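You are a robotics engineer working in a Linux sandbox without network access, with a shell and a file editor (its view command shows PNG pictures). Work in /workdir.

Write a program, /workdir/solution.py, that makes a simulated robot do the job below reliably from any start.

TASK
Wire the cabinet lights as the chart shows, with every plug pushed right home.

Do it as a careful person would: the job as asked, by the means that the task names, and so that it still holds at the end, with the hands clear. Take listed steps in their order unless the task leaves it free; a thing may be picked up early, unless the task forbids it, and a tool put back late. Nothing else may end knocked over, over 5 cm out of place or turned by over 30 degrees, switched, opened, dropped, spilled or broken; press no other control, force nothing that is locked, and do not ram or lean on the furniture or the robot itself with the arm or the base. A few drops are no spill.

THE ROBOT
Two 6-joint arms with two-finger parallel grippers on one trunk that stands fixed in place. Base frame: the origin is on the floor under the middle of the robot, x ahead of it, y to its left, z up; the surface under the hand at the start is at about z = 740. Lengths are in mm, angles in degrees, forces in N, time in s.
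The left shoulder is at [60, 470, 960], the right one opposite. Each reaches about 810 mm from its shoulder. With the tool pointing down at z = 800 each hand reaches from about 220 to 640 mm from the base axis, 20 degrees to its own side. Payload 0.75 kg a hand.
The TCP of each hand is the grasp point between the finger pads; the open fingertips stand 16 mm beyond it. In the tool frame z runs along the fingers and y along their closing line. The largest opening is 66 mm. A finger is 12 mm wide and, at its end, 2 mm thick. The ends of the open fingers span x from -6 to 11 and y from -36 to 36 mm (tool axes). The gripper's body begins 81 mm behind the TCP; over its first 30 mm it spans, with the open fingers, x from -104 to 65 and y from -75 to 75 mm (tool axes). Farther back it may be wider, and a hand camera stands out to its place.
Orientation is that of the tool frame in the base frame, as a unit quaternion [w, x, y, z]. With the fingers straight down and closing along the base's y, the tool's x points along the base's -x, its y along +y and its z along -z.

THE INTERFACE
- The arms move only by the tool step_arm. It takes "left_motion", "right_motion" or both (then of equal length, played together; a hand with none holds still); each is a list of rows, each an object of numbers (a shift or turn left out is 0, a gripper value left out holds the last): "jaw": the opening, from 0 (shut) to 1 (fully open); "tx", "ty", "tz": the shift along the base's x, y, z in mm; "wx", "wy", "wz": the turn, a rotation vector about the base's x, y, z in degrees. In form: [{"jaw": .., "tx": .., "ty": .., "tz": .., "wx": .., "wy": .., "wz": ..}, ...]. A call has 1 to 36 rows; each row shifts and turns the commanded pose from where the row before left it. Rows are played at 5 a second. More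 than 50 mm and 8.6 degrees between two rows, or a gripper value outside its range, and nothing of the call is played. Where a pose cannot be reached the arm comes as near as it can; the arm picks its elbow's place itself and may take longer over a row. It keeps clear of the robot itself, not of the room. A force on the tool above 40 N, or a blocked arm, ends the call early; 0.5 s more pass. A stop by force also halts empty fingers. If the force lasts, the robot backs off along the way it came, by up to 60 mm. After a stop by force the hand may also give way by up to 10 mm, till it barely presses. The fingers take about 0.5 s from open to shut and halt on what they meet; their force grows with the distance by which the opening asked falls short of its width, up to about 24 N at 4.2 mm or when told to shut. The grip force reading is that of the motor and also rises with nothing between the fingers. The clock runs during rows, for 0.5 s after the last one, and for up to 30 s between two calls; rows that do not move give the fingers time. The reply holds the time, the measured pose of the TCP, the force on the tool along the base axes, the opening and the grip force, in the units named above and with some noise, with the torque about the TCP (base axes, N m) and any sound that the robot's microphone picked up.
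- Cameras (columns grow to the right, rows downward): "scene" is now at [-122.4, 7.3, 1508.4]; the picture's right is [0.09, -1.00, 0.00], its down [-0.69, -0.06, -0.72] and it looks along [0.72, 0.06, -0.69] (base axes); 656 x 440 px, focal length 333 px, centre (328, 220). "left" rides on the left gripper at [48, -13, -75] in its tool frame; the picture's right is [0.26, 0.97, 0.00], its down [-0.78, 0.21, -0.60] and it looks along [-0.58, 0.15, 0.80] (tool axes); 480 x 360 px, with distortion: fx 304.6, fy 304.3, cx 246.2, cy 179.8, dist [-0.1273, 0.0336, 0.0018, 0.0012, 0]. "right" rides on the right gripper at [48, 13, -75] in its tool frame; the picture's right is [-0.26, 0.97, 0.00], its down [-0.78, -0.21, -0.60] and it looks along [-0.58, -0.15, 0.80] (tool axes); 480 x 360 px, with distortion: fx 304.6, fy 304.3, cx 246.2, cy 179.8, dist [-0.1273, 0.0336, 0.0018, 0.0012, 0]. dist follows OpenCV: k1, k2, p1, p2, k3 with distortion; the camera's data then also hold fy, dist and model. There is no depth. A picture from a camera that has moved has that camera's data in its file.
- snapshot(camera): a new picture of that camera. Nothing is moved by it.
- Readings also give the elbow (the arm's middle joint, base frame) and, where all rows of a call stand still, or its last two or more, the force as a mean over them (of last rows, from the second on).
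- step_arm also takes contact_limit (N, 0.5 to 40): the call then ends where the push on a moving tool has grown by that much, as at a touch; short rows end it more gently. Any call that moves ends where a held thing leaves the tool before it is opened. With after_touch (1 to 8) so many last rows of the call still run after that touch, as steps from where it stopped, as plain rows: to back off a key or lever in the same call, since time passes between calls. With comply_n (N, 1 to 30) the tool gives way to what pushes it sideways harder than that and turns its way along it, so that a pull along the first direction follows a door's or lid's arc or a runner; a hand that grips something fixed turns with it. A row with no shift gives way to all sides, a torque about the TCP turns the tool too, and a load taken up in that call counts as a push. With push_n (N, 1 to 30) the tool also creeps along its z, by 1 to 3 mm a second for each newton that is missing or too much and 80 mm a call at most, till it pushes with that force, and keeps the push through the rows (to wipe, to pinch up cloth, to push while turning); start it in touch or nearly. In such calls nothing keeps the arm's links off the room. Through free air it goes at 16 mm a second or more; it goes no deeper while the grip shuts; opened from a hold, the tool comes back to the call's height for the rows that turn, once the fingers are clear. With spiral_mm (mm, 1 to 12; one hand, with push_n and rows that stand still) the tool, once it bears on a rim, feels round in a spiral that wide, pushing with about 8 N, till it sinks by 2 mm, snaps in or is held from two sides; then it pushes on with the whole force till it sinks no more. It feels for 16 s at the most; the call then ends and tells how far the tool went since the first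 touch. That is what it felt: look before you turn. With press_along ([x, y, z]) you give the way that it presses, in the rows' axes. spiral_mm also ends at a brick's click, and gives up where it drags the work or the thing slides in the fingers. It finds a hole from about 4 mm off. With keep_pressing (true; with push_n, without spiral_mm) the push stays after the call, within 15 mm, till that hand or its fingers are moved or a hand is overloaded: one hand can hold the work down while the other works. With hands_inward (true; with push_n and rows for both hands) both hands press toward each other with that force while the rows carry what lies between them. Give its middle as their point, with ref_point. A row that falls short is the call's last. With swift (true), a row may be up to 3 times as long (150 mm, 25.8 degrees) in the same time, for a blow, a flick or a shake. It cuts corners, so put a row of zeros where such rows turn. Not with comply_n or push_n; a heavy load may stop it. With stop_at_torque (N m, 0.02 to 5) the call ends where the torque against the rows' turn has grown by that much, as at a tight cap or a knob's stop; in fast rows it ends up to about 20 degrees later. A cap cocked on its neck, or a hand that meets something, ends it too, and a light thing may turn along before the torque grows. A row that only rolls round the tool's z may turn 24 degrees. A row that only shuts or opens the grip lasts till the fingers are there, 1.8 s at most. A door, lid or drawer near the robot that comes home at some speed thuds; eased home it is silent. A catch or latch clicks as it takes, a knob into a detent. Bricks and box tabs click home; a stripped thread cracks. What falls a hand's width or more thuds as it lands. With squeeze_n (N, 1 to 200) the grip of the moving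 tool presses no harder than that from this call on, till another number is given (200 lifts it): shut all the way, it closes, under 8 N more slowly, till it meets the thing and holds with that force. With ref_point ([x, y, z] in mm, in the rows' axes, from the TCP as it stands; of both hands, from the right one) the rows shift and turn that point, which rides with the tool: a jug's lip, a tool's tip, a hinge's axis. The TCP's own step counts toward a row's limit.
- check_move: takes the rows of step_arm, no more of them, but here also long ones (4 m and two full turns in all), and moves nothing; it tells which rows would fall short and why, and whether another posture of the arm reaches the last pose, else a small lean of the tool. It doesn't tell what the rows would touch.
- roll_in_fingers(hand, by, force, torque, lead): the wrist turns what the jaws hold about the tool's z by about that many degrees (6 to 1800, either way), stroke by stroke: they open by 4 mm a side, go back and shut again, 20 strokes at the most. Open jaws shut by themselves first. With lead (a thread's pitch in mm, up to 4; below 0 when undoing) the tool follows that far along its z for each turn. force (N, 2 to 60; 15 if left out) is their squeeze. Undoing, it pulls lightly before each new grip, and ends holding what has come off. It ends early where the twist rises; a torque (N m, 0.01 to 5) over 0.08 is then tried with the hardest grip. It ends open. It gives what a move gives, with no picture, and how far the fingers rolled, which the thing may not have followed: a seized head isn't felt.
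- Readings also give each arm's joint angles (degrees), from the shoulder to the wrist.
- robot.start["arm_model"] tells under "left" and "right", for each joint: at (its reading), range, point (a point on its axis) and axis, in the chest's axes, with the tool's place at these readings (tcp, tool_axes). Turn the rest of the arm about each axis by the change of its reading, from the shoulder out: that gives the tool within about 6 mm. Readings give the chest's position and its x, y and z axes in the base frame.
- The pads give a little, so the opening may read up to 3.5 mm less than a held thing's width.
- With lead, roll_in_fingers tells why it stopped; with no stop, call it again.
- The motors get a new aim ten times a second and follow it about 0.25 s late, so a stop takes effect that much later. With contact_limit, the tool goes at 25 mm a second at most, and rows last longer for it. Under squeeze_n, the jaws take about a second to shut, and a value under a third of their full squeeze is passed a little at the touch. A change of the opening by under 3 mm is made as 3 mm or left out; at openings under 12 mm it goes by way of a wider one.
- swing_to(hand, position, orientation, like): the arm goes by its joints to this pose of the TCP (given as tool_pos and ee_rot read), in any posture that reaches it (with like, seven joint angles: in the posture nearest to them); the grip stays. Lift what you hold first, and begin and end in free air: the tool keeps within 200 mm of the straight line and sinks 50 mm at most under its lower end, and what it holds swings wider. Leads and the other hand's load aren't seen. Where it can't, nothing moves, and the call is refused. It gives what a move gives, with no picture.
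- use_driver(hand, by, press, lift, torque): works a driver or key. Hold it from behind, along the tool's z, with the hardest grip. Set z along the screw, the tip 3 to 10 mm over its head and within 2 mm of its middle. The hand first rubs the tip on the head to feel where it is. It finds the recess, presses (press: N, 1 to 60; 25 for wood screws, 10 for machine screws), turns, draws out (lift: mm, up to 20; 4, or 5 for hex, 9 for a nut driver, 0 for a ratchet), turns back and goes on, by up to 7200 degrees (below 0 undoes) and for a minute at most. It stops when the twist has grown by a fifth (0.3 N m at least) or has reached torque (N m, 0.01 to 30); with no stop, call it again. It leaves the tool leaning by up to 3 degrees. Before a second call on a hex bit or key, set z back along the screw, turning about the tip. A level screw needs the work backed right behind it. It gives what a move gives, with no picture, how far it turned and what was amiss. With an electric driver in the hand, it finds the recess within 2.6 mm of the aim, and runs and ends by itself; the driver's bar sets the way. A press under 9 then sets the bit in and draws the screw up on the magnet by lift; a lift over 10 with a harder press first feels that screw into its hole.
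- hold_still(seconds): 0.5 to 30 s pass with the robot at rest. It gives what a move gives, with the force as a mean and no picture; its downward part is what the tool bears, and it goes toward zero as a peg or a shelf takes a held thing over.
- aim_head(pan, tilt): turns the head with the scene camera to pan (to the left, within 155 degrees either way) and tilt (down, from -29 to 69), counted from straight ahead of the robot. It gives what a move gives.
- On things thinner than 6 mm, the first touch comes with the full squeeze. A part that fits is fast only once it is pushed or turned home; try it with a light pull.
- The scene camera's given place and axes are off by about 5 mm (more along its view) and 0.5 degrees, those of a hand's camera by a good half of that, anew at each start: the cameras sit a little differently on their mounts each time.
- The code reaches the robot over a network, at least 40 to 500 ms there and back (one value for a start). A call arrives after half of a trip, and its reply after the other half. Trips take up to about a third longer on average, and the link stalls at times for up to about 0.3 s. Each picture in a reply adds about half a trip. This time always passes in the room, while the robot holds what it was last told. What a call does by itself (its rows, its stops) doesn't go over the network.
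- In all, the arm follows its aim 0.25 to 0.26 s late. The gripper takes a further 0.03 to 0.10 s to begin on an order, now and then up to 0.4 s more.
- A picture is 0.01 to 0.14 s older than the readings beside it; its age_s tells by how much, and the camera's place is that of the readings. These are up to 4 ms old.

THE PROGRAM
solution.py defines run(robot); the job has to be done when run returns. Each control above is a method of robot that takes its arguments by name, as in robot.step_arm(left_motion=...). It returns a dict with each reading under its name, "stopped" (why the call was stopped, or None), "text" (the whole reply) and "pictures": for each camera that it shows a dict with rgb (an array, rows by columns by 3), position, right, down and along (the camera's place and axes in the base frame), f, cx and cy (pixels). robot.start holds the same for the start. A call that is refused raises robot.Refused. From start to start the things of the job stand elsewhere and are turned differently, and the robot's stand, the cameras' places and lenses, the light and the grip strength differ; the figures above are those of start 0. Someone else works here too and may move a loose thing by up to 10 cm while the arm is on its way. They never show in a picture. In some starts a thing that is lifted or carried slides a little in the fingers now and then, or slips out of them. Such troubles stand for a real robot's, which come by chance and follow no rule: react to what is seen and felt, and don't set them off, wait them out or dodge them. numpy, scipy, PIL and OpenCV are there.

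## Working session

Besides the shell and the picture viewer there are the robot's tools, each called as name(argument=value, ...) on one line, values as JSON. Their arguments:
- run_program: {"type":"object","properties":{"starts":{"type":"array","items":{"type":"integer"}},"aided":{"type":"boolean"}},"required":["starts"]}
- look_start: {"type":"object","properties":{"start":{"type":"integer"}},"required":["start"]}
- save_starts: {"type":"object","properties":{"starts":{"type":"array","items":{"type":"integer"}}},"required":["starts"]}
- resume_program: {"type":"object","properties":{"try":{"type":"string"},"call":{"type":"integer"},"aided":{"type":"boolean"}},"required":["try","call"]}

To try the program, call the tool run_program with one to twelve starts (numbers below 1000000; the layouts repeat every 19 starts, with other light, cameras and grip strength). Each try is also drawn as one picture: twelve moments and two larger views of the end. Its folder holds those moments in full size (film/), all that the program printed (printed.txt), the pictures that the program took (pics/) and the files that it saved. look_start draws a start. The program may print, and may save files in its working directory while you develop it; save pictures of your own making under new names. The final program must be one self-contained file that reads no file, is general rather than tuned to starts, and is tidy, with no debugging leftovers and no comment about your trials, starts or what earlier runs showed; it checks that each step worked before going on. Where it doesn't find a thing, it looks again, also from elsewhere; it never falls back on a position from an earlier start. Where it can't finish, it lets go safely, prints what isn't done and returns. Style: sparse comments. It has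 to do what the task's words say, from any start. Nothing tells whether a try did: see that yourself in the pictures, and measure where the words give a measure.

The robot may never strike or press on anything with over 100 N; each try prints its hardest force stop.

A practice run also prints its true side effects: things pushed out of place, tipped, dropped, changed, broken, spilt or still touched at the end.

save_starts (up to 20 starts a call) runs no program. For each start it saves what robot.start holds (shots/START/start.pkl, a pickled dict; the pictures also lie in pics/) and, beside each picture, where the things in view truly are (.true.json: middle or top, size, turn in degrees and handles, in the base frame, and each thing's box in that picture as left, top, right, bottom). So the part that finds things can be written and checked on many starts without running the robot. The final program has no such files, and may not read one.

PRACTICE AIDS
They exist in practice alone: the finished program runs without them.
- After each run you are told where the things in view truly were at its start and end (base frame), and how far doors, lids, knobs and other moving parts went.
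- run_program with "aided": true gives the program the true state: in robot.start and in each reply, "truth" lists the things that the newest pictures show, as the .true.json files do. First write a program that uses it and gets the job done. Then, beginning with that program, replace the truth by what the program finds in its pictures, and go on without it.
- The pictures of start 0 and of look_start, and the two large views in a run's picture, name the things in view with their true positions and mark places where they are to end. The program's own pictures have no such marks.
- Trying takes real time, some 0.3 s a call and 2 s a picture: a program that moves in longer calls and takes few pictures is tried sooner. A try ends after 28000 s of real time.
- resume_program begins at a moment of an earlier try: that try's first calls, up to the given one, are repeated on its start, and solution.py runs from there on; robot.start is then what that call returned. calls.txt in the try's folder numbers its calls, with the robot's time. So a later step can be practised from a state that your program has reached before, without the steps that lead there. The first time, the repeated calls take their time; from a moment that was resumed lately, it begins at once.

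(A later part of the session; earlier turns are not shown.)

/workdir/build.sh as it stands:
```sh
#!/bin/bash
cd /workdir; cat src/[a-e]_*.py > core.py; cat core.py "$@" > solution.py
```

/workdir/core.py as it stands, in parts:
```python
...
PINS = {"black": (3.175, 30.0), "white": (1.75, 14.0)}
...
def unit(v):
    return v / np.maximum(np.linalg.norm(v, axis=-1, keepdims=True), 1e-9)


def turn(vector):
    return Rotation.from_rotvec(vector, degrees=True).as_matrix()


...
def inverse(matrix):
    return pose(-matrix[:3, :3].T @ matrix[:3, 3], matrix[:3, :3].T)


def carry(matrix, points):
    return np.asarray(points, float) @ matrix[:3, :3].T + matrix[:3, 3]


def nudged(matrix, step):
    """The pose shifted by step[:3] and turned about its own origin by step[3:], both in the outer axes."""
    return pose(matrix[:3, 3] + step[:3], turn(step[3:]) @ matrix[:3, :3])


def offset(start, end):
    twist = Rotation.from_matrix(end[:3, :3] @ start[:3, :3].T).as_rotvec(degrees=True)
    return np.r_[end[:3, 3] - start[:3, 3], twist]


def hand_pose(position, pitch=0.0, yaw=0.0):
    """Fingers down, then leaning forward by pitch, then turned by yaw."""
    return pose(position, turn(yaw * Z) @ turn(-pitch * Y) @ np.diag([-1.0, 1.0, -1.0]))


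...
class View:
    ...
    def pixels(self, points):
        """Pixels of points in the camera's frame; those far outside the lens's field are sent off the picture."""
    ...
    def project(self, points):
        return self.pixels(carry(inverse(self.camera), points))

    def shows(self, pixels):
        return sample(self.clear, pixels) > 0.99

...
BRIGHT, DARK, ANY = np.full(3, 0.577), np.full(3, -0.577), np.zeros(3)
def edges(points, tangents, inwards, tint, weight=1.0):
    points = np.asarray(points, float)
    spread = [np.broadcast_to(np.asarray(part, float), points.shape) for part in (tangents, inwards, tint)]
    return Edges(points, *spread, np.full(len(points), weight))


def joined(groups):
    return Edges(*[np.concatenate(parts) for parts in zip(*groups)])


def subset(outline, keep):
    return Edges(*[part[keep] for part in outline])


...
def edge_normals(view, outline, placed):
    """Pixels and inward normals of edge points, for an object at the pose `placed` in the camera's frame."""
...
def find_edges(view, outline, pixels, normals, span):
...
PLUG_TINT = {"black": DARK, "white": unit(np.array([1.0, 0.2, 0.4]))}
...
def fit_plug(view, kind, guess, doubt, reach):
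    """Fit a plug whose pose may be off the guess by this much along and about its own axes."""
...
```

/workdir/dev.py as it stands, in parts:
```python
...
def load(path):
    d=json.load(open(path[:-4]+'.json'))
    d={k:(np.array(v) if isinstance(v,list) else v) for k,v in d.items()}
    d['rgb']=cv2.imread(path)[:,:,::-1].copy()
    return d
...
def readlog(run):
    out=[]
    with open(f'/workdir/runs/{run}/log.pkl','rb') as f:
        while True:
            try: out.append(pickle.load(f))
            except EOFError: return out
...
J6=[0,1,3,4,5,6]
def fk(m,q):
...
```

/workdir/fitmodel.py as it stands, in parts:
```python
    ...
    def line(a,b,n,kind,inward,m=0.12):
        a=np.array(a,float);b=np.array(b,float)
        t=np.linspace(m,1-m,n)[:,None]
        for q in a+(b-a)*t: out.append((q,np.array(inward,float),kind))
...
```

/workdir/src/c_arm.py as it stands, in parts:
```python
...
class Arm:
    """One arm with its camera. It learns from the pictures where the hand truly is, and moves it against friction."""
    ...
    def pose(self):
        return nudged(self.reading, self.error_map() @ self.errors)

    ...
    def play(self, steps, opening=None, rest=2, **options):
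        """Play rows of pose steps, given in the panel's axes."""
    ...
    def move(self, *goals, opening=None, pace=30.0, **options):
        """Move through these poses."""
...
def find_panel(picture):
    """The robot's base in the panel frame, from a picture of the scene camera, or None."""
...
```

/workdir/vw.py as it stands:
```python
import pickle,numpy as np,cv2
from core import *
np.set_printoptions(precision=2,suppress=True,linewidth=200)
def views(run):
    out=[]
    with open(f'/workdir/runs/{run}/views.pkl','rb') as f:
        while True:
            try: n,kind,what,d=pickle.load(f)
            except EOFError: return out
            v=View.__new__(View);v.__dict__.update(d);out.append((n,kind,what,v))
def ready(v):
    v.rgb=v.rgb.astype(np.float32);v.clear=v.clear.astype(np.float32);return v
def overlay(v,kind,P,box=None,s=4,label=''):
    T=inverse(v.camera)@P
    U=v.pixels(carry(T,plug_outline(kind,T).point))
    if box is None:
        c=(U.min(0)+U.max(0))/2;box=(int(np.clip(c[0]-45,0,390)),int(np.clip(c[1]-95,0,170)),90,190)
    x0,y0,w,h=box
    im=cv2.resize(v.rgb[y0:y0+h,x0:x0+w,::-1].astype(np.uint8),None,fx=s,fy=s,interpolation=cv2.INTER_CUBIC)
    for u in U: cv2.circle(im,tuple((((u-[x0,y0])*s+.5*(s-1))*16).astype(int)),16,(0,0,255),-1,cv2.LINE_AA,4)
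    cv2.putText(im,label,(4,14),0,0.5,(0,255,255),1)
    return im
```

```bash
cd /workdir; cat > y5.py <<'E'
from vw import *
S=pickle.load(open('set7.pkl','rb'))
def tpose(t,kind,yaw0=None):
    # truth -> pose of the body's middle
    out=[]
    for yaw in (t['yaw']+90,t['yaw']+270):
        R=turn(yaw*Z)@turn((90-t['tilt'])*Y)
        out.append(pose(t['centre']-R@[PINS[kind][1]/2-5,0,0],R))
    return out
if __name__=='__main__':
  for s in S:
    if not(s['fixed'] and np.ndim(s['what'])==2): continue
    v=ready(s['view']);k=s['kind']
    T=[t for t in s['truth'] if t['name'].startswith(k)]
    t=min(T,key=lambda t:np.linalg.norm(t['centre']-s['what'][:3,3]))
    if abs(t['yaw']+90)>5: continue
    g=tpose(t,k)[0]
    P,sh=fit_plug(v,k,g,(6,6,6,2,3,2),6)
    P,sh=fit_plug(v,k,P,(6,6,6,2,3,2),0)
    e=v.camera[:3,3]
    print(s['run'][-1],s['n'],k[0],t['tilt'],offset(g,P),'%.2f'%sh,'ratio %.3f'%(np.linalg.norm(P[:3,3]-e)/np.linalg.norm(g[:3,3]-e)))
E
python3 y5.py
```

```text
0 22 b 83 [ 4.28  0.97 -3.47  0.01 -1.24 -0.24] 0.95 ratio 1.051
0 31 b 82 [ 3.01 -0.54 -3.97 -0.06 -0.55 -0.82] 0.74 ratio 1.047
0 33 b 82 [ 1.77  2.09 -4.62  0.37 -1.43 -0.02] 0.87 ratio 1.052
0 35 b 82 [ 1.88 -0.03 -4.7   0.45 -1.44  0.24] 0.88 ratio 1.050
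0 37 b 81 [ 2.18  0.75 -4.94  0.3  -1.98 -0.38] 0.87 ratio 1.055
0 39 b 82 [ 3.12  0.15 -5.05  0.96 -1.52  0.17] 0.91 ratio 1.059
0 41 b 82 [ 2.09  0.97 -5.12  0.93 -1.23  0.01] 0.91 ratio 1.056
0 45 b 82 [ 2.59  0.65 -5.38  0.52 -1.82 -0.23] 0.95 ratio 1.060
0 47 b 82 [ 2.76  0.54 -5.13  0.48 -1.13 -0.69] 0.83 ratio 1.059
0 66 b 83 [ 2.72  0.89 -3.14  0.14 -2.09  0.08] 0.82 ratio 1.040
0 73 b 82 [ 2.96  0.34 -4.8   0.12 -1.94 -0.8 ] 0.61 ratio 1.055
0 75 b 82 [-0.17 -0.66  0.76  0.23  2.36  0.13] 0.58 ratio 0.992
0 78 b 81 [-2.39 -1.02  8.87 -0.92  5.33  0.22] 0.53 ratio 0.911
0 80 b 76 [ 2.09 -0.55 -5.19  1.44  1.86  0.37] 0.62 ratio 1.053
0 224 w 73 [ 0.43 -1.48  0.31  0.18  1.23  0.9 ] 0.74 ratio 0.997
0 230 w 78 [ 1.62  1.39  1.27 -1.88  2.09  0.14] 0.41 ratio 0.998
0 232 w 78 [ 3.15  2.34 -3.42 -0.29  2.97 -0.91] 0.29 ratio 1.048
0 234 w 78 [ 1.19 -0.33 -2.56  0.65  0.35  0.4 ] 0.70 ratio 1.027
0 237 w 77 [ 0.99 -0.69 -2.45  0.65  1.07  0.24] 0.70 ratio 1.025
0 239 w 76 [ 1.52 -1.   -3.05  0.29  0.66 -0.09] 0.77 ratio 1.032
0 291 w 83 [ 0.13 -0.48 -1.52 -0.28 -2.39  0.2 ] 0.56 ratio 1.015
0 298 w 82 [ 0.93 -2.32  1.93  0.86  0.55  1.35] 0.37 ratio 0.988
0 300 w 82 [ 2.05 -0.37 -1.98 -0.67  2.98 -0.06] 0.79 ratio 1.028
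0 302 w 82 [ 0.98 -1.79 -2.48 -0.69  1.5   0.02] 0.77 ratio 1.029
0 304 w 82 [ 0.53 -1.25 -2.2  -0.1   1.6   0.11] 0.87 ratio 1.024
0 306 w 82 [ 0.75 -1.43 -2.16 -0.51  2.11 -0.79] 0.84 ratio 1.025
0 308 w 82 [ 1.59 -1.64 -2.46  0.04  1.92 -0.64] 0.83 ratio 1.032
0 311 w 81 [ 0.89 -2.14 -3.19 -1.14  2.77 -0.23] 0.79 ratio 1.036
0 313 w 83 [ 1.17 -1.78 -2.71  0.39  1.04  0.17] 0.82 ratio 1.033
0 334 w 85 [ 1.7  -0.33  3.01 -0.11  1.16  0.75] 0.52 ratio 0.981
0 343 w 90 [ 3.12 -1.5  -1.05 -0.37 -2.02  0.82] 0.27 ratio 1.029
0 345 w 92 [2.42 0.34 0.76 0.65 1.56 0.15] 0.86 ratio 1.007
0 347 w 93 [ 0.4  -1.06 -2.14  0.62  0.61  0.26] 0.81 ratio 1.021
0 349 w 92 [ 0.5  -1.38 -2.27  0.93  1.47 -0.24] 0.83 ratio 1.024
0 352 w 92 [ 1.49 -0.99 -1.84  0.71  0.56  0.22] 0.62 ratio 1.025
0 354 w 91 [ 0.03 -0.69  1.09 -0.24 -0.91  1.67] 0.40 ratio 0.991
0 394 w 84 [ 1.64 -0.04 -0.24  0.3  -0.7   0.13] 0.54 ratio 1.010
0 402 w 83 [ 2.4  -2.04  3.24 -0.07 -0.1   1.77] 0.18 ratio 0.984
0 404 w 83 [ 3.82  0.27 -1.81 -0.91  0.16 -3.09] 0.48 ratio 1.033
0 406 w 91 [ 1.05 -0.61 -2.47  0.9   1.51  0.07] 0.78 ratio 1.027
0 408 w 90 [ 1.53 -1.6  -2.83  1.39  0.85  0.07] 0.73 ratio 1.034
0 410 w 91 [ 1.49 -1.73 -2.75  0.9  -4.24  0.03] 0.73 ratio 1.033
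0 412 w 90 [ 1.41 -1.22 -3.06  1.33  1.37 -0.22] 0.73 ratio 1.035
0 415 w 90 [ 2.36 -1.57 -3.86  0.34  0.36 -0.2 ] 0.62 ratio 1.048
9 20 b 84 [ 3.19 -0.87 -1.52 -0.48 -2.59  0.1 ] 0.85 ratio 1.027
9 28 b 87 [ 0.91  3.02 -6.19  0.24 -1.11  0.32] 0.87 ratio 1.066
9 30 b 88 [ 3.39 -1.41 -1.05 -0.64 -1.13  0.2 ] 0.83 ratio 1.024
9 32 b 87 [ 2.1   0.61 -4.1   1.28 -1.48  0.02] 0.88 ratio 1.049
9 34 b 87 [ 2.88  0.14 -5.02  1.04 -1.71  0.26] 0.90 ratio 1.061
9 36 b 87 [ 3.25  0.23 -4.53  0.82 -1.7   0.2 ] 0.92 ratio 1.058
9 38 b 87 [ 2.22  0.23 -5.59  0.91 -3.36  0.01] 0.85 ratio 1.063
9 42 b 87 [ 2.35  0.34 -3.89  0.47 -1.51  0.43] 0.71 ratio 1.048
9 45 b 90 [ 2.94  0.47 -6.83 -0.02 -1.67 -0.28] 0.65 ratio 1.079
9 111 b 73 [-1.15 -1.98 -3.25  0.05 -1.99 -0.1 ] 0.88 ratio 1.025
9 120 b 78 [ 2.48  0.12 -5.61  0.56 -1.21 -0.03] 0.87 ratio 1.064
9 122 b 78 [ 2.11  0.04 -4.52  0.41 -2.12 -0.27] 0.89 ratio 1.051
9 124 b 78 [ 1.77  0.01 -4.46  1.23 -1.83 -0.07] 0.89 ratio 1.049
9 126 b 78 [ 2.24 -0.14 -4.91  0.92 -1.39  0.27] 0.85 ratio 1.056
9 129 b 77 [-0.16 -0.88 -0.96  0.79  0.12 -0.42] 0.64 ratio 1.008
9 131 b 80 [ 2.11  0.23 -5.19 -0.88 -2.31 -0.16] 0.88 ratio 1.060
9 317 w 71 [ 0.94 -2.21 -2.12 -0.32 -4.9   1.18] 0.77 ratio 1.027
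9 326 w 80 [ 0.8  -3.07 -5.85 -0.88 -3.75  0.1 ] 0.77 ratio 1.063
9 328 w 79 [ 2.73  0.31 -0.88 -0.68 -3.17  0.54] 0.78 ratio 1.020
9 330 w 79 [ 1.37 -0.49 -3.53 -0.85 -1.2  -0.32] 0.79 ratio 1.039
9 332 w 79 [ 1.67 -0.75 -3.09 -0.9   1.4  -0.01] 0.82 ratio 1.038
9 335 w 79 [ 1.08 -0.74 -3.07 -1.52  2.09 -0.4 ] 0.90 ratio 1.035
9 337 w 80 [ 1.1  -0.53 -2.36 -0.24  1.17 -0.25] 0.83 ratio 1.028
9 359 w 78 [ 0.49 -0.81 -2.99  0.09  0.66 -0.03] 0.74 ratio 1.034
9 367 w 91 [ 2.05 -2.61 -1.15  0.28 -4.76 -0.62] 0.57 ratio 1.028
9 369 w 91 [ 2.    1.19  0.83  0.87  0.23 -0.25] 0.84 ratio 1.001
9 371 w 90 [ 0.75 -0.4  -2.3  -0.54  1.16  0.08] 1.00 ratio 1.026
9 373 w 90 [ 0.76 -0.47 -2.34 -0.11  0.28 -0.1 ] 0.96 ratio 1.026
9 375 w 90 [ 1.17 -0.9  -2.2   0.04  0.76 -0.71] 0.94 ratio 1.028
9 377 w 90 [ 1.13 -0.8  -2.08 -0.19  0.59 -0.05] 0.94 ratio 1.027
9 381 w 90 [ 1.58 -0.27 -2.68  0.57  0.24  0.01] 0.74 ratio 1.034
9 383 w 89 [ 1.   -0.75 -2.2   0.65 -3.67  1.02] 0.60 ratio 1.027
9 404 w 79 [ 1.83 -1.51 -3.79  0.4   0.03  0.55] 0.86 ratio 1.048
9 415 w 79 [ 1.48 -1.11 -4.01  0.33  0.87  0.08] 0.97 ratio 1.048
9 417 w 89 [ 1.73 -1.06 -3.2   0.54 -0.25 -0.25] 0.85 ratio 1.041
9 419 w 89 [ 1.94 -0.07 -3.05  0.49 -0.81 -0.22] 0.84 ratio 1.039
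9 421 w 89 [ 1.51 -0.37 -3.27  0.86 -1.06 -0.05] 0.84 ratio 1.039
9 426 w 88 [ 1.83 -0.02 -4.12 -0.01 -0.3   0.56] 0.60 ratio 1.049
```

```bash
cd /workdir; cat > y6.py <<'E'
from vw import *
import core,sys
from y5 import tpose,S
from scipy.optimize import least_squares
kind=sys.argv[1]
names=['len','wid','round','pinlen','pinr','cham','chamr','boot0','boot1','bootlen','bias','pinbias']
r0,l0=PINS[kind]
g0=np.array([26,13,1.3,l0,r0,0.4*r0,0.6*r0,4.6,3.0,10,0,0])
def parts(g):
    L,W,rd,pl,pr,ch,cr,b0,b1,bl=g[:10];front=L/2
    def rings(*sections):
        angles = np.linspace(0, 2 * np.pi, 16, endpoint=False)
        return np.array([(x, r * np.cos(a), r * np.sin(a)) for x, r in sections for a in angles])
    signs = np.array([(a, b, c) for a in (1, -1) for b in (1, -1) for c in (1, -1)])
    c = np.array([front, W / 2, W / 2]) - rd
    body=(signs[:, None] * (c + rd * unit(np.array([X, Y, Z, X + Y, Y + Z, X + Z])))).reshape(-1, 3)
    return body,rings((-front,b0),(-front-bl,b1)),rings((front,pr),(front+pl-ch,pr),(front+pl,cr))
def outline(P,placed):
    flats = [(seen[:, :2] / seen[:, 2:] * 300).astype(np.float32) for seen in (carry(placed, part) for part in P)]
    orders = [cv2.convexHull(flat, returnPoints=False)[:, 0] for flat in flats]
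    groups = [];idx=[];off=0
    for number, (part, flat, order) in enumerate(zip(P, flats, orders)):
        loop = np.r_[order, order[0]]
        lengths = np.r_[0, np.cumsum(np.linalg.norm(np.diff(flat[loop], axis=0), axis=1))]
        marks = np.linspace(0, lengths[-1], (64, 24, 48)[number], endpoint=False)
        side = np.searchsorted(lengths, marks, "right") - 1
        share = ((marks - lengths[side]) / np.diff(lengths)[side])[:, None]
        first, second = loop[side], loop[side + 1]
        points = part[first] + share * (part[second] - part[first])
        spots = flat[first] + share * (flat[second] - flat[first])
        keep = np.ones(len(points), bool) if number != 1 else points[:, 0] > part[:, 0].min() + 1
        for other in set(range(3)) - {number}:
            hull = flats[other][orders[other]]
            keep &= [cv2.pointPolygonTest(hull, (float(u), float(v)), True) < -0.7 for u, v in spots]
        tint = ANY if number == 2 else PLUG_TINT[kind]
        groups.append(subset(edges(points, unit(part[second] - part[first]), unit(part.mean(0) - points), tint, 1.0), keep))
        idx.append(np.c_[first+off,second+off,share,0*share+number][keep]);off+=len(part)
    return joined(groups),np.concatenate(idx)
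items=[]
for s in S:
    if not s['fixed'] or s['kind']!=kind: continue
    v=ready(s['view'])
    for t in s['truth']:
        if not t['name'].startswith(kind) or abs(t['yaw']+90)>5: continue
        g=tpose(t,kind)[0]
        u=v.project(g[:3,3])
        if not(30<u[0]<450 and 30<u[1]<330) or np.linalg.norm(g[:3,3]-v.camera[:3,3])>330: continue
        P,sh=fit_plug(v,kind,g,(5,5,5,1,2,2),5);P,sh=fit_plug(v,kind,P,(5,5,5,1,2,2),0)
        d=np.linalg.norm(g[:3,3]-v.camera[:3,3])
        if sh>0.78 and g[0,3]<-20 or sh>0.78 and g[0,3]>200: items.append([v,g,offset(g,P),d])
print(len(items),sum(i[3]>150 for i in items))
G=g0.copy()
for it in range(4):
    data=[]
    for v,g,x,d in items:
        T=inverse(v.camera)@nudged(g,x)
        o,idx=outline(parts(G),T)
        pix,nor=edge_normals(v,o,T)
        seen=v.shows(pix+2*nor)&v.shows(pix-2*nor)
        f,st=find_edges(v,o,pix,nor,2)
        k=seen&(st>0.3)
        data.append((idx[k],nor[k],((pix*nor).sum(1)+f)[k],st[k]))
    def res(G,i,x):
        v,g,_,d=items[i];idx,nor,goal,st=data[i]
        A=np.concatenate(parts(G));p=A[idx[:,0].astype(int)]*(1-idx[:,2:3])+A[idx[:,1].astype(int)]*idx[:,2:3]
        return (v.pixels(carry(inverse(v.camera)@nudged(g,x),p))*nor).sum(1)+np.where(idx[:,3]==2,G[11],G[10])-goal
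    for sub in range(3):
        H=np.diag(1/np.array([2,1,1,2,.5,1,1,1,1,.01,1,1])**2);b=H@(g0-G);st_=[];rs=[]
        for i,(v,g,x,d) in enumerate(items):
            r=res(G,i,x);w=data[i][3]/(1+(r/0.5)**2)/0.4**2/3;rs.append(r)
            Jg=np.column_stack([(res(G+e*.01,i,x)-r)/.01 for e in np.eye(12)]);Jx=np.column_stack([(res(G,i,x+e*.01)-r)/.01 for e in np.eye(6)])
            s_=0.6 if d<150 else 1.5
            Pi=np.diag(1/np.array([s_,s_,s_,1,.6,.6])**2)
            Hx=Jx.T@(Jx*w[:,None])+Pi;bx=-Jx.T@(w*r)-Pi@x;C=Jg.T@(Jx*w[:,None])
            H=H+Jg.T@(Jg*w[:,None])-C@np.linalg.solve(Hx,C.T);b=b-Jg.T@(w*r)-C@np.linalg.solve(Hx,bx);st_.append((Hx,bx,C))
        dG=np.linalg.solve(H,b);G=G+dG
        for itx,(Hx,bx,C) in zip(items,st_): itx[2]=itx[2]+np.linalg.solve(Hx,bx-C.T@dG)
    print(dict(zip(names,G.round(2))),'mad %.2f'%np.median(abs(np.concatenate(rs))))
print('sd',np.sqrt(np.diag(np.linalg.inv(H))))
print('near',np.mean([i[2] for i in items if i[3]<150],0),np.std([i[2] for i in items if i[3]<150],0));print('far',np.mean([i[2] for i in items if i[3]>150],0))
E
python3 y6.py black & python3 y6.py white > v/w.txt; wait; cat v/w.txt
```

```text
31 9
{'len': np.float64(25.14), 'wid': np.float64(12.3), 'round': np.float64(1.31), 'pinlen': np.float64(29.99), 'pinr': np.float64(3.42), 'cham': np.float64(1.56), 'chamr': np.float64(2.17), 'boot0': np.float64(3.98), 'boot1': np.float64(2.73), 'bootlen': np.float64(10.0), 'bias': np.float64(-0.06), 'pinbias': np.float64(0.73)} mad 0.22
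{'len': np.float64(25.2), 'wid': np.float64(12.3), 'round': np.float64(1.37), 'pinlen': np.float64(29.93), 'pinr': np.float64(3.44), 'cham': np.float64(1.64), 'chamr': np.float64(2.36), 'boot0': np.float64(3.96), 'boot1': np.float64(2.75), 'bootlen': np.float64(10.0), 'bias': np.float64(-0.07), 'pinbias': np.float64(0.75)} mad 0.20
{'len': np.float64(25.19), 'wid': np.float64(12.3), 'round': np.float64(1.37), 'pinlen': np.float64(30.16), 'pinr': np.float64(3.46), 'cham': np.float64(1.83), 'chamr': np.float64(2.1), 'boot0': np.float64(3.96), 'boot1': np.float64(2.75), 'bootlen': np.float64(10.0), 'bias': np.float64(-0.08), 'pinbias': np.float64(0.77)} mad 0.21
{'len': np.float64(25.19), 'wid': np.float64(12.31), 'round': np.float64(1.37), 'pinlen': np.float64(30.06), 'pinr': np.float64(3.47), 'cham': np.float64(1.78), 'chamr': np.float64(2.24), 'boot0': np.float64(3.96), 'boot1': np.float64(2.75), 'bootlen': np.float64(10.0), 'bias': np.float64(-0.07), 'pinbias': np.float64(0.78)} mad 0.20
sd [0.13 0.09 0.09 0.69 0.04 0.68 0.55 0.05 0.04 0.01 0.06 0.08]
near [ 0.2  -0.24  0.04  0.04  0.03  0.2 ] [0.87 0.91 0.72 0.26 0.37 0.16]
far [ 0.26 -0.35  0.47 -0.29 -0.23 -0.32]
44 21
{'len': np.float64(25.64), 'wid': np.float64(13.04), 'round': np.float64(1.77), 'pinlen': np.float64(13.4), 'pinr': np.float64(1.69), 'cham': np.float64(0.88), 'chamr': np.float64(1.18), 'boot0': np.float64(4.14), 'boot1': np.float64(2.85), 'bootlen': np.float64(10.0), 'bias': np.float64(0.15), 'pinbias': np.float64(0.23)} mad 0.19
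{'len': np.float64(25.82), 'wid': np.float64(13.12), 'round': np.float64(1.94), 'pinlen': np.float64(13.34), 'pinr': np.float64(1.68), 'cham': np.float64(1.28), 'chamr': np.float64(1.05), 'boot0': np.float64(4.13), 'boot1': np.float64(2.86), 'bootlen': np.float64(10.0), 'bias': np.float64(0.18), 'pinbias': np.float64(0.22)} mad 0.18
{'len': np.float64(25.81), 'wid': np.float64(13.13), 'round': np.float64(1.95), 'pinlen': np.float64(13.3), 'pinr': np.float64(1.67), 'cham': np.float64(1.32), 'chamr': np.float64(1.07), 'boot0': np.float64(4.13), 'boot1': np.float64(2.87), 'bootlen': np.float64(10.0), 'bias': np.float64(0.18), 'pinbias': np.float64(0.21)} mad 0.18
{'len': np.float64(25.82), 'wid': np.float64(13.14), 'round': np.float64(1.95), 'pinlen': np.float64(13.27), 'pinr': np.float64(1.65), 'cham': np.float64(1.3), 'chamr': np.float64(1.09), 'boot0': np.float64(4.13), 'boot1': np.float64(2.87), 'bootlen': np.float64(10.0), 'bias': np.float64(0.18), 'pinbias': np.float64(0.2)} mad 0.18
sd [0.11 0.07 0.07 0.16 0.04 0.17 0.12 0.05 0.04 0.01 0.05 0.07]
near [-0.08 -0.49  0.07 -0.32 -0.04 -0.07] [0.57 0.71 0.74 0.35 0.27 0.32]
far [-0.34 -0.22 -0.46  0.03  0.05  0.07]
```

```bash
cd /workdir; cat > y7.py <<'E'
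from dev import *
import sys
np.set_printoptions(precision=2,suppress=True,linewidth=220)
L=readlog(sys.argv[1]);M=L[0][2]['arm_model']
for h in M: print(h,M[h]['range'])
last={h:L[0][2] for h in M};aim={h:np.zeros(6) for h in M}
for n,(name,k,o) in enumerate(L[:int(sys.argv[3])]):
    if name!='step_arm': continue
    h='left' if 'left_motion' in k else 'right'
    q0=np.array(last[h][h+'_joint angles']);q1=np.array(o[h+'_joint angles'])
    s=np.sum([[r.get(c,0) for c in ('tx','ty','tz','wx','wy','wz')] for r in k[h+'_motion']],0)
    J=(fk(M[h],q0)[2]+fk(M[h],q1)[2])/2
    a=np.linalg.solve(J,s);mv=(q1-q0)[J6]
    if n>=int(sys.argv[2]): print(n,h[0],'P' if 'push_n' in k else ' ',len(k[h+'_motion']),'ask',a,'mv',mv,'d',a-mv, 'dp',np.array(o[h+'_tool_pos'])-last[h][h+'_tool_pos'])
    last={x:o for x in M}
print(L[32][2]['text'])
E
python3 y7.py 007_start0 23 46;  python3 y7.py 007_start0 295 312 | grep ask
```

```text
left [[-175.0, 175.0], [-104.0, 70.0], [0.0, 0.0], [2.0, 178.0], [-175.0, 175.0], [-105.0, 126.0], [-175.0, 175.0]]
right [[-175.0, 175.0], [-104.0, 70.0], [0.0, 0.0], [2.0, 178.0], [-175.0, 175.0], [-105.0, 126.0], [-175.0, 175.0]]
23 l   5 ask [-0.48 10.18  1.14  3.45 -8.47 -3.44] mv [-0.1  9.1  1.1  3.4 -7.6 -3.4] d [-0.38  1.08  0.04  0.05 -0.87 -0.04] dp [ -8.   -0.2 -54.6]
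24 l   4 ask [ 0.42 -1.97  0.16 -0.47 -0.91  0.64] mv [ 0.2  0.   0.3 -0.6 -1.2  0.8] d [ 0.22 -1.97 -0.14  0.13  0.29 -0.16] dp [ 2.1 -0.9 -0.9]
25 l   4 ask [-0.35 -0.44 -0.68  0.64  0.69 -0.54] mv [-0.1 -0.1 -0.4  0.8  0.1 -0.4] d [-0.25 -0.34 -0.28 -0.16  0.59 -0.14] dp [ 1.  -2.5  1.2]
26 l   4 ask [-0.06 -0.45  0.77 -0.54  0.25 -0.05] mv [-0.1 -0.1  0.  -0.2  0.4 -0.4] d [ 0.04 -0.35  0.77 -0.34 -0.15  0.35] dp [-0.2  1.2  0.6]
27 r   19 ask [ 59.57  52.92 -33.54  20.58 -44.15  47.17] mv [ 52.1  42.7 -21.5  16.5 -42.9  39.4] d [  7.47  10.22 -12.04   4.08  -1.25   7.77] dp [ -41.4  421.5 -141.7]
29 r   7 ask [ 1.8  14.93 -8.19  4.17 -6.32 -2.85] mv [ 1.6 14.5 -6.7  5.  -7.4 -3.9] d [ 0.2   0.43 -1.49 -0.83  1.08  1.05] dp [  1.5  35.1 -87. ]
30 r P 12 ask [-0. -0. -0. -0.  0. -0.] mv [ 0.8  1.3  0.7  4.  -5.5 -3.1] d [-0.8 -1.3 -0.7 -4.   5.5  3.1] dp [-0.3 10.1 -8.3]
32 l   4 ask [-0.36  1.64 -1.41 -0.24  0.78  0.77] mv [-0.1  0.1 -1.1 -0.4  0.6  0.7] d [-0.26  1.54 -0.31  0.16  0.18  0.07] dp [ 5.3 -2.8  2.4]
34 l   4 ask [-0.55  0.31 -0.16  0.58  0.19 -0.9 ] mv [-0.3  0.2  0.   0.   0.  -0.1] d [-0.25  0.11 -0.16  0.58  0.19 -0.8 ] dp [ 0.9  1.1 -0.8]
36 l   4 ask [-0.43  0.35 -0.53  0.19  0.6  -0.71] mv [-0.5  0.6 -0.6  0.3  0.7 -0.8] d [ 0.07 -0.25  0.07 -0.11 -0.1   0.09] dp [ 1.5  1.6 -1.9]
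38 l   4 ask [ 0.   -1.72 -0.05 -0.46 -0.49  0.48] mv [-0.1  0.  -0.1  0.  -0.5  0.2] d [ 0.1  -1.72  0.05 -0.46  0.01  0.28] dp [ 2.7 -1.5  0.8]
40 l   4 ask [ 0.39 -0.34  0.79 -0.17 -0.05  0.  ] mv [ 0.  -0.2  0.3 -0.1 -0.2 -0.2] d [ 0.39 -0.14  0.49 -0.07  0.15  0.2 ] dp [-0.8  0.9  0.1]
42 l   4 ask [ 0.12 -0.11 -0.64 -0.21  0.42  0.24] mv [ 0.  -0.1 -0.3 -0.1  0.6  0. ] d [ 0.12 -0.01 -0.34 -0.11 -0.18  0.24] dp [ 0.5 -0.3  1.6]
43 l   6 ask [-1.19  2.22 -1.16 -0.23  0.4  -0.78] mv [-0.2  0.3 -0.5 -0.4  0.4  0. ] d [-0.99  1.92 -0.66  0.17 -0.   -0.78] dp [ 1.9  0.8 -0.7]
44 l P 8 ask [-0. -0. -0.  0.  0.  0.] mv [-0.1  0.1  0.   0.1  0.2 -0.1] d [ 0.1 -0.1 -0.  -0.1 -0.2  0.1] dp [0.1 0.  0. ]
time_s: 59.0
left_tool_pos: [289.8, 237.8, 783.0]
left_ee_rot: [-0.025, 0.007, 1.0, -0.016]
left_ft_force: [-4.9, 4.4, 1.9]
left_mean force: [-5.18, 3.96, 1.67]
left_moment: [-0.11, -0.21, -0.06]
left_opening: 12.1
left_grasp_force: 24.3
left_joint angles: [43.3, 18.7, 0.0, 125.2, 5.6, 37.0, 38.0]
left_elbow: [171.1, 364.9, 1225.0]
right_tool_pos: [279.6, 47.6, 776.3]
right_ee_rot: [0.007, 0.035, 0.965, 0.259]
right_ft_force: [4.1, -7.4, 23.9]
right_mean force: [5.74, -4.33, 20.87]
right_still pressing with: 20
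right_moment: [-0.17, 0.23, 0.17]
right_opening: 0.0
right_grasp_force: 18.5
right_joint angles: [62.9, 41.3, 0.0, 89.7, 29.5, 24.0, 42.5]
right_elbow: [170.0, -254.0, 1146.2]
left joints allow a turn about the tool's z of: [210.0, -130.0]
chest position: [-0.3, -0.1, 960.1]
chest axes: [[1.0, 0.0, 0.0001], [0.0, 1.0, 0.0002], [-0.0001, -0.0002, 1.0]]
head pan, tilt: [5.0, 43.7]
296 l   7 ask [ 4.09 13.07 -5.7   3.87 -8.32 -1.26] mv [ 4.4 13.  -5.2  3.5 -8.7 -1. ] d [-0.31  0.07 -0.5   0.37  0.38 -0.26] dp [ -3.9 -46.4 -86.1]
297 l P 12 ask [-0. -0.  0.  0.  0.  0.] mv [ 0.2  0.6  2.3  4.6 -5.2 -4. ] d [-0.2 -0.6 -2.3 -4.6  5.2  4. ] dp [  0.6  -4.3 -10.1]
299 r   4 ask [-0.18 -1.61 -0.24 -0.18  0.54 -0.37] mv [-0.1  0.   0.  -0.2  0.1  0. ] d [-0.08 -1.61 -0.24  0.02  0.44 -0.37] dp [ 0.5 -0.4  0.2]
301 r   4 ask [-0.39  1.56 -0.61 -0.1   0.57 -0.34] mv [-0.3  0.  -0.1 -0.1  0.3 -0.2] d [-0.09  1.56 -0.51 -0.    0.27 -0.14] dp [ 1.2 -2.5  0.2]
303 r   4 ask [-0.2   0.27 -0.94 -0.08  0.42 -0.18] mv [-0.3  0.1 -1.   0.   0.7 -0.2] d [ 0.1   0.17  0.06 -0.08 -0.28  0.02] dp [4.5 2.4 3. ]
305 r   4 ask [-0.01  0.17  0.01 -0.05 -0.47 -0.06] mv [ 0.   0.2 -0.1 -0.4 -0.5  0. ] d [-0.01 -0.03  0.11  0.35  0.03 -0.06] dp [ 1.9  0.6 -0.9]
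307 r   4 ask [0.43 0.06 0.48 0.5  0.56 0.45] mv [ 0.1  0.   0.   0.3  0.4 -0.1] d [0.33 0.06 0.48 0.2  0.16 0.55] dp [-2.   0.1 -0.2]
309 r   7 ask [-1.24  0.71 -1.9  -0.38  0.72 -0.68] mv [-0.4  0.7 -1.2  0.1  1.1 -0.2] d [-0.84  0.01 -0.7  -0.48 -0.38 -0.48] dp [ 3.2  0.6 -1.1]
310 r P 8 ask [-0. -0. -0. -0.  0. -0.] mv [-0.1  0.4 -0.5  0.2  0.6 -0.2] d [ 0.1 -0.4  0.5 -0.2 -0.6  0.2] dp [ 0.4  0.4 -0.6]
```

```bash
cd /workdir; ls runs; head -c 1500 exp2.py; echo ....; head -c 600 exp3.py; head -20 runs/007_start0/calls.txt
```

```text
002_start0
003_start0
003_start9
004_start0
005_start0
006_start0
007_start0
007_start9
np.set_printoptions(precision=2,suppress=True,linewidth=200)
def dbg(view,name,items):
    im=cv2.resize(view.rgb[:,:,::-1].astype(np.uint8),None,fx=2,fy=2,interpolation=cv2.INTER_CUBIC)
    for outline,placed in items:
        px=view.pixels(carry(placed,outline.point))
        for u,s in zip(px,view.shows(px)):
            if s: cv2.circle(im,tuple(((u*2+.5)*16).astype(int)),14,(0,0,255),-1,cv2.LINE_AA,4)
    cv2.imwrite(name+'.png',im)
def truth(o,B):
    return [(t['name'][0],np.round(carry(B,t['centre']),1).tolist(),t.get('yaw'),t.get('tilt')) for t in o['truth'] if 'plug' in t['name']]
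def fit_lying(view,kind,guess,reach=12):
    place=lambda v: inverse(view.camera)@nudged(guess,np.array([v[0],v[1],v[2],0,0,v[3]]))
    f=fit_outline(view,lambda T:plug_outline(kind,T),place,np.diag([10.,10,1.5,10])**2,reach)
    return view.camera@place(f.values),f
def fit_held(arm,view,kind,held):
    place=lambda v: inverse(arm.mount)@nudged(held,np.array([v[0],v[1],v[2],0,v[3],v[4]]))
    f=fit_outline(view,lambda T:plug_outline(kind,T),place,np.diag([2.,.5,2,3,.5])**2,6)
    return arm.mount@place(f.values),f
PITCH=12
def grasp_pose(plug,pitch,lift=0,back=0):
    h=hand_pose((0,0,0),pitch,heading(plug))
    h[:3,3]=carry(plug,(-2-back,0,0))+Z*(-6.5+1+5*np.sin(np.radians(pitch))+lift)-h[:3,:3]@[3,0,16.2]
    return h
def pick(a,kind,plug,tag):
    a.move(grasp_pose(plug,PITCH,90),36)
    for lift,back in((40,5),(8,0)):
        a.settle(grasp_pose(plug,PITCH,lift,back),1.5)
        v=a....
np.set_printoptions(precision=2,suppress=True,linewidth=200)
def run(robot):
    B=pose((-340,-70,-758))
    def show(o,tag,s='left'):
        print(tag,o['time_s'],o[s+'_tool_pos'],o[s+'_ee_rot'],o.get(s+'_mean force'),o[s+'_moment'],[l for l in o['text'].split('\n') if not l.startswith(('left','right','chest','head','time'))])
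    def tr():
        robot.snapshot(camera='left')
        o=robot.snapshot(camera='scene');print('   ',[(t['centre'],t['yaw'],t['tilt']) for t in o['truth'] if ('plug' in t['name'] and t['centre'][0]<380) or 'panel' in t['name']])
    R=Arm(robot,'right',B)
    g=pos1 3.8 s step_arm
2 6.8 s step_arm
3 10.2 s step_arm
4 10.3 s snapshot
5 13.6 s step_arm
6 16.3 s step_arm
7 16.4 s snapshot
8 18.7 s step_arm
9 18.8 s snapshot
10 23.8 s step_arm
11 23.9 s snapshot
12 25.6 s step_arm
13 27.0 s step_arm
14 28.4 s step_arm
15 28.6 s snapshot
16 30.1 s step_arm
17 31.5 s step_arm
18 33.8 s step_arm
19 35.8 s step_arm
20 35.9 s snapshot
```

```bash
cd /workdir; cat > exp4.py <<'E'


import pickle
def run(robot):
    base=find_panel(robot.start["pictures"]["scene"])
    a=Arm(robot,'left',base)
    a.move(hand_pose((-50,140,150),4),opening=12)
    a.move(hand_pose((-50,140,90),4))
    out=[]
    def step(dq,tag,rest=1):
        J=a.jacobian;p=a.reading
        a.play([J@dq],None,rest)
        out.append((tag,dq,np.linalg.solve(J,offset(p,a.reading)),offset(p,a.reading),a.reply['time_s']))
    for j,s in ((0,.07),(1,.15),(2,.09),(4,.07),(3,.07)):
        for sg,n in ((1,12),(-1,18),(1,14)):
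            for i in range(n): step(np.eye(6)[j]*s*sg,j)
    for i in range(4): step(np.zeros(6),9,15)
    pickle.dump(out,open('ramp.pkl','wb'))
E
./build.sh exp4.py
```

```text
(no output)
```

run_program(starts=[0], aided=true)

```text
start 0: the program ran to its end; ended at 249 s after 226 calls; force stops 0; side effects: none; picture: runs/008_start0/film.png
truly, at the start (base frame, mm): black lead middle [463.0, 350.0, 761.0]; black plug middle [562.0, 390.0, 764.0], turned -90.0 degrees; black plug middle [562.0, 310.0, 764.0], turned -90.0 degrees; black lead middle [463.0, 205.0, 761.0]; black plug middle [562.0, 245.0, 764.0], turned -90.0 degrees; black plug middle [562.0, 165.0, 764.0], turned -90.0 degrees; white lead middle [463.0, 60.0, 761.0]; white plug middle [554.0, 100.0, 764.0], turned -90.0 degrees; white plug middle [554.0, 20.0, 764.0], turned -90.0 degrees; white lead middle [463.0, -85.0, 761.0]; white plug middle [554.0, -45.0, 764.0], turned -90.0 degrees; white plug middle [554.0, -125.0, 764.0], turned -90.0 degrees; white lead middle [463.0, -230.0, 761.0]; white plug middle [554.0, -190.0, 764.0], turned -90.0 degrees; white plug middle [554.0, -270.0, 764.0], turned -90.0 degrees; light panel middle [403.0, 60.0, 762.0], turned -90.0 degrees
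truly, at the end (base frame, mm): black lead middle [463.0, 350.0, 761.0]; black plug middle [562.0, 390.0, 764.0], turned -90.0 degrees; black plug middle [562.0, 310.0, 764.0], turned -90.0 degrees; black lead middle [463.0, 205.0, 761.0]; black plug middle [562.0, 245.0, 764.0], turned -90.0 degrees; black plug middle [562.0, 165.0, 764.0], turned -90.0 degrees; white lead middle [463.0, 60.0, 761.0]; white plug middle [554.0, 100.0, 764.0], turned -90.0 degrees; white plug middle [554.0, 20.0, 764.0], turned -90.0 degrees; white lead middle [463.0, -85.0, 761.0]; white plug middle [554.0, -45.0, 764.0], turned -90.0 degrees; white plug middle [554.0, -125.0, 764.0], turned -90.0 degrees; white lead middle [463.0, -230.0, 761.0]; white plug middle [554.0, -190.0, 764.0], turned -90.0 degrees; white plug middle [554.0, -270.0, 764.0], turned -90.0 degrees; light panel middle [403.0, 60.0, 762.0], turned -90.0 degrees
```

```bash
cd /workdir; cat plot.py; cat > y8.py <<'E'
import pickle,numpy as np,cv2
R=pickle.load(open('runs/008_start0/ramp.pkl','rb'))
im=np.full((700,1500,3),255,np.uint8)
C=[(0,0,255),(0,160,0),(255,0,0),(0,180,200),(200,0,200),(100,100,100)]
A=np.cumsum([r[1] for r in R],0);Q=np.cumsum([r[2] for r in R],0)
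for j in range(6):
    for S,w in ((A,1),(Q,2)):
        cv2.polylines(im,[np.c_[np.arange(len(S))*6.6,420-S[:,j]*180].astype(np.int32)],False,C[j],w,cv2.LINE_AA)
for v in np.arange(-1.5,2.1,.5): cv2.putText(im,str(v),(0,int(420-v*180)),0,.4,0);cv2.line(im,(30,int(420-v*180)),(1500,int(420-v*180)),(220,220,220))
cv2.imwrite('v/a.png',im)
E
python3 y8.py
```

```text
import cv2,numpy as np
def scatter(series,w=330,h=280,title=''):
    im=np.full((h,w,3),255,np.uint8)
    xs=np.concatenate([s[0] for s in series]);ys=np.concatenate([s[1] for s in series])
    x0,x1,y0,y1=xs.min(),xs.max()+1e-9,ys.min(),ys.max()+1e-9
    f=lambda x,y:(int(10+(x-x0)/(x1-x0)*(w-20)),int(h-20-(y-y0)/(y1-y0)*(h-40)))
    cv2.line(im,f(0,y0),f(0,y1),(200,200,200));cv2.line(im,f(x0,0),f(x1,0),(200,200,200))
    for s,c in zip(series,[(255,0,0),(0,0,255),(0,160,0),(0,0,0),(200,0,200)]*3):
        for x,y in zip(*s[:2]): cv2.circle(im,f(x,y),2,c,-1)
    cv2.putText(im,f'{title} x {x0:.2f}..{x1:.2f} y {y0:.2f}..{y1:.2f}',(4,12),0,0.42,(0,0,0),1)
    cv2.rectangle(im,(0,0),(w-1,h-1),(0,0,0))
    return im
```

View /workdir/v/a.png

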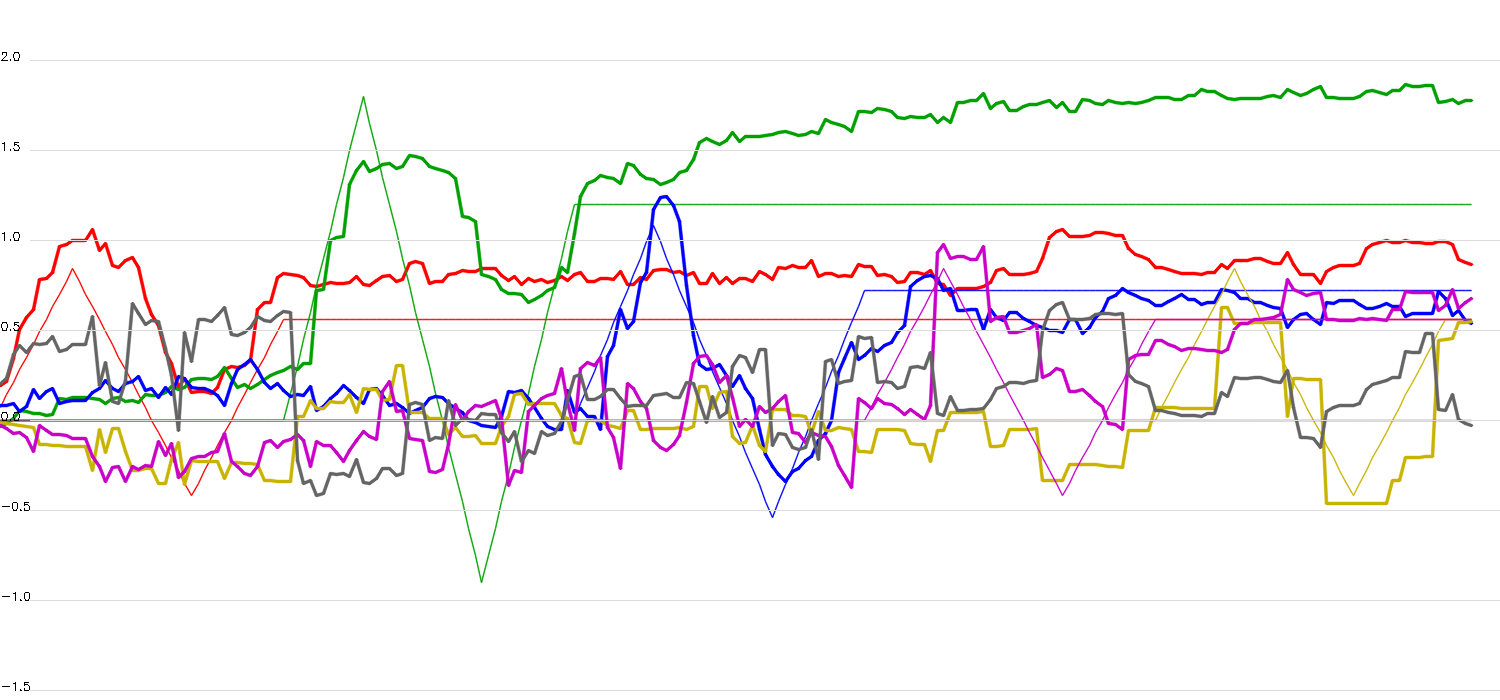

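```bash
cd /workdir; cat > y9.py <<'E'
import pickle,numpy as np
np.set_printoptions(precision=2,suppress=True,linewidth=220)
R=pickle.load(open('runs/008_start0/ramp.pkl','rb'))
for i,r in enumerate(R):
    if i<30 or 132<=i<225 and np.linalg.norm(r[3][:3])>0.35: print(i,r[0],r[1][r[0]%6],r[3],r[2])
E
python3 y9.py
```

```text
0 0 0.07 [-1.1 -0.5 -0.1  0.   0.   0. ] [ 0.19 -0.03  0.08 -0.01 -0.03  0.2 ]
1 0 0.07 [-0.1 -0.1 -0.1  0.   0.   0. ] [ 0.02  0.01  0.   -0.   -0.02  0.03]
2 0 0.07 [-0.6 -0.5 -0.2  0.   0.   0. ] [ 0.13  0.03  0.01 -0.01 -0.03  0.14]
3 0 0.07 [-0.6  -0.8  -0.1   0.    0.   -0.11] [ 0.16  0.05 -0.05 -0.01  0.01  0.05]
4 0 0.07 [-0.4  -0.2  -0.1   0.    0.   -0.11] [ 0.07 -0.    0.03 -0.   -0.03 -0.04]
5 0 0.07 [-0.4  0.1 -0.3  0.   0.   0. ] [ 0.04 -0.01  0.09 -0.01 -0.08  0.05]
6 0 0.07 [-0.7  -0.4   0.2   0.12 -0.   -0.22] [ 0.17 -0.   -0.05 -0.09  0.14 -0.  ]
7 0 0.07 [-0.1  0.1 -0.1  0.   0.   0. ] [ 0.   -0.01  0.04 -0.   -0.03  0.01]
8 0 0.07 [-0.2 -0.1 -0.1  0.   0.   0. ] [ 0.04  0.01  0.02 -0.   -0.02  0.04]
9 0 0.07 [-0.4  -0.9  -0.2   0.01  0.   -0.23] [ 0.14  0.09 -0.09 -0.   -0.   -0.09]
10 0 0.07 [-0.1  0.   0.   0.   0.   0. ] [ 0.01 -0.01  0.01 -0.   -0.    0.01]
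11 0 0.07 [-0.1 -0.1 -0.1  0.   0.   0. ] [ 0.02  0.02  0.   -0.   -0.02  0.03]
12 0 -0.07 [0. 0. 0. 0. 0. 0.] [-0. -0.  0.  0.  0. -0.]
13 0 -0.07 [0. 0. 0. 0. 0. 0.] [-0. -0.  0.  0.  0. -0.]
14 0 -0.07 [ 0.   -0.1  -0.1  -0.   -0.11 -0.  ] [ 0.06 -0.01  0.05 -0.13 -0.1   0.15]
15 0 -0.07 [ 0.1   0.1  -0.1  -0.11  0.12 -0.12] [-0.12 -0.    0.02  0.23 -0.06 -0.38]
16 0 -0.07 [ 0.1   0.    0.   -0.   -0.11 -0.  ] [ 0.04 -0.02  0.04 -0.13 -0.09  0.13]
17 0 -0.07 [0.3  0.3  0.   0.   0.11 0.  ] [-0.12  0.03 -0.05  0.14  0.08 -0.21]
18 0 -0.07 [0.1 0.  0.  0.  0.  0. ] [-0.01  0.01 -0.01  0.    0.   -0.01]
19 0 -0.07 [ 0.1   0.    0.   -0.   -0.11 -0.  ] [ 0.04 -0.02  0.04 -0.13 -0.09  0.13]
20 0 -0.07 [-0.1   0.4  -0.1   0.1  -0.    0.35] [ 0.02  0.01  0.01 -0.11  0.08  0.43]
21 0 -0.07 [0.2 0.3 0.  0.  0.  0. ] [-0.06 -0.02  0.02  0.   -0.01 -0.06]
22 0 -0.07 [ 1.    0.4   0.   -0.   -0.    0.11] [-0.17  0.05 -0.07  0.01  0.02 -0.06]
23 0 -0.07 [ 0.4   0.4   0.   -0.   -0.    0.11] [-0.09 -0.01  0.01  0.   -0.01  0.02]
24 0 -0.07 [ 0.4   0.5   0.2   0.11 -0.    0.  ] [-0.06  0.   -0.05 -0.09  0.14 -0.01]
25 0 -0.07 [ 0.6  0.7 -0.3  0.   0.   0. ] [-0.15  0.01  0.05  0.   -0.08 -0.15]
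26 0 -0.07 [ 0.    0.1  -0.1   0.    0.11  0.  ] [-0.06  0.04 -0.04  0.13  0.07 -0.15]
27 0 -0.07 [ 0.4   0.4  -0.3  -0.11  0.   -0.12] [-0.14 -0.02  0.1   0.1  -0.19 -0.31]
28 0 -0.07 [ 0.2   0.2   0.    0.1  -0.12  0.35] [ 0.05  0.01 -0.01 -0.23  0.04  0.55]
29 0 -0.07 [ 0.1   0.1  -0.1  -0.    0.11  0.  ] [-0.07  0.04 -0.05  0.13  0.07 -0.16]
138 4 0.07 [-1.1   1.2  -0.9   0.23  0.11  0.01] [ 0.05  0.01  0.22 -0.08  0.03  0.11]
142 4 0.07 [-1.6   2.3   0.3   0.58  0.57 -0.09] [-0.08 -0.04 -0.02  0.17  0.85 -0.34]
145 4 -0.07 [ 0.2  -0.6  -0.2   0.    0.   -0.11] [ 0.04  0.11 -0.12  0.    0.01 -0.08]
149 4 -0.07 [ 0.2 -0.4  0.2  0.   0.   0. ] [ 0.02  0.04 -0.11  0.01  0.07  0.01]
150 4 -0.07 [ 0.8  -0.5   0.1  -0.23 -0.34 -0.13] [ 0.02 -0.08  0.11 -0.19 -0.42  0.05]
151 4 -0.07 [-0.2 -0.4  0.   0.   0.   0. ] [ 0.07  0.03 -0.04  0.    0.02  0.06]
158 4 -0.07 [ 0.9  -0.7   0.   -0.11 -0.35 -0.01] [ 0.07  0.01 -0.01 -0.29 -0.29  0.27]
159 4 -0.07 [-0.5 -0.5  0.   0.   0.   0. ] [ 0.12  0.01 -0.02  0.    0.01  0.11]
164 4 0.07 [ 0.2 -0.3 -0.1  0.   0.   0. ] [ 0.01  0.07 -0.08  0.    0.01  0.  ]
168 4 0.07 [-0.1  0.2 -0.4  0.   0.   0. ] [-0.01  0.02  0.07 -0.01 -0.09  0.  ]
171 4 0.07 [-0.8   1.    0.    0.23  0.35 -0.1 ] [-0.07  0.01 -0.02  0.2   0.39 -0.34]
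185 3 0.07 [-1.6  -0.7  -0.2  -0.24  0.34  0.46] [ 0.04 -0.02  0.07  0.56 -0.01  0.12]
195 3 -0.07 [ 0.8   0.6   0.2   0.35 -0.22 -0.34] [ 0.06  0.05 -0.11 -0.52  0.19  0.07]
197 3 -0.07 [ 0.2   0.3   0.    0.    0.   -0.11] [-0.06 -0.02  0.03 -0.   -0.02 -0.17]
201 3 -0.07 [ 1.    0.9   0.    0.23 -0.45 -0.35] [ 0.07 -0.06  0.12 -0.69 -0.15  0.2 ]
207 3 0.07 [-0.3 -0.4 -0.1  0.   0.   0. ] [ 0.08  0.03 -0.02  0.   -0.    0.08]
213 3 0.07 [-0.3  -0.2   0.   -0.    0.11  0.23] [ 0.01  0.03 -0.06  0.13  0.1   0.15]
218 3 0.07 [-1.6  -0.8   0.   -0.34  0.35  0.  ] [ 0.01 -0.09  0.12  0.65 -0.1  -0.43]
220 9 0.0 [ 0.3  -0.2   0.3  -0.   -0.    0.11] [-0.02  0.01 -0.1   0.01  0.09  0.09]
```

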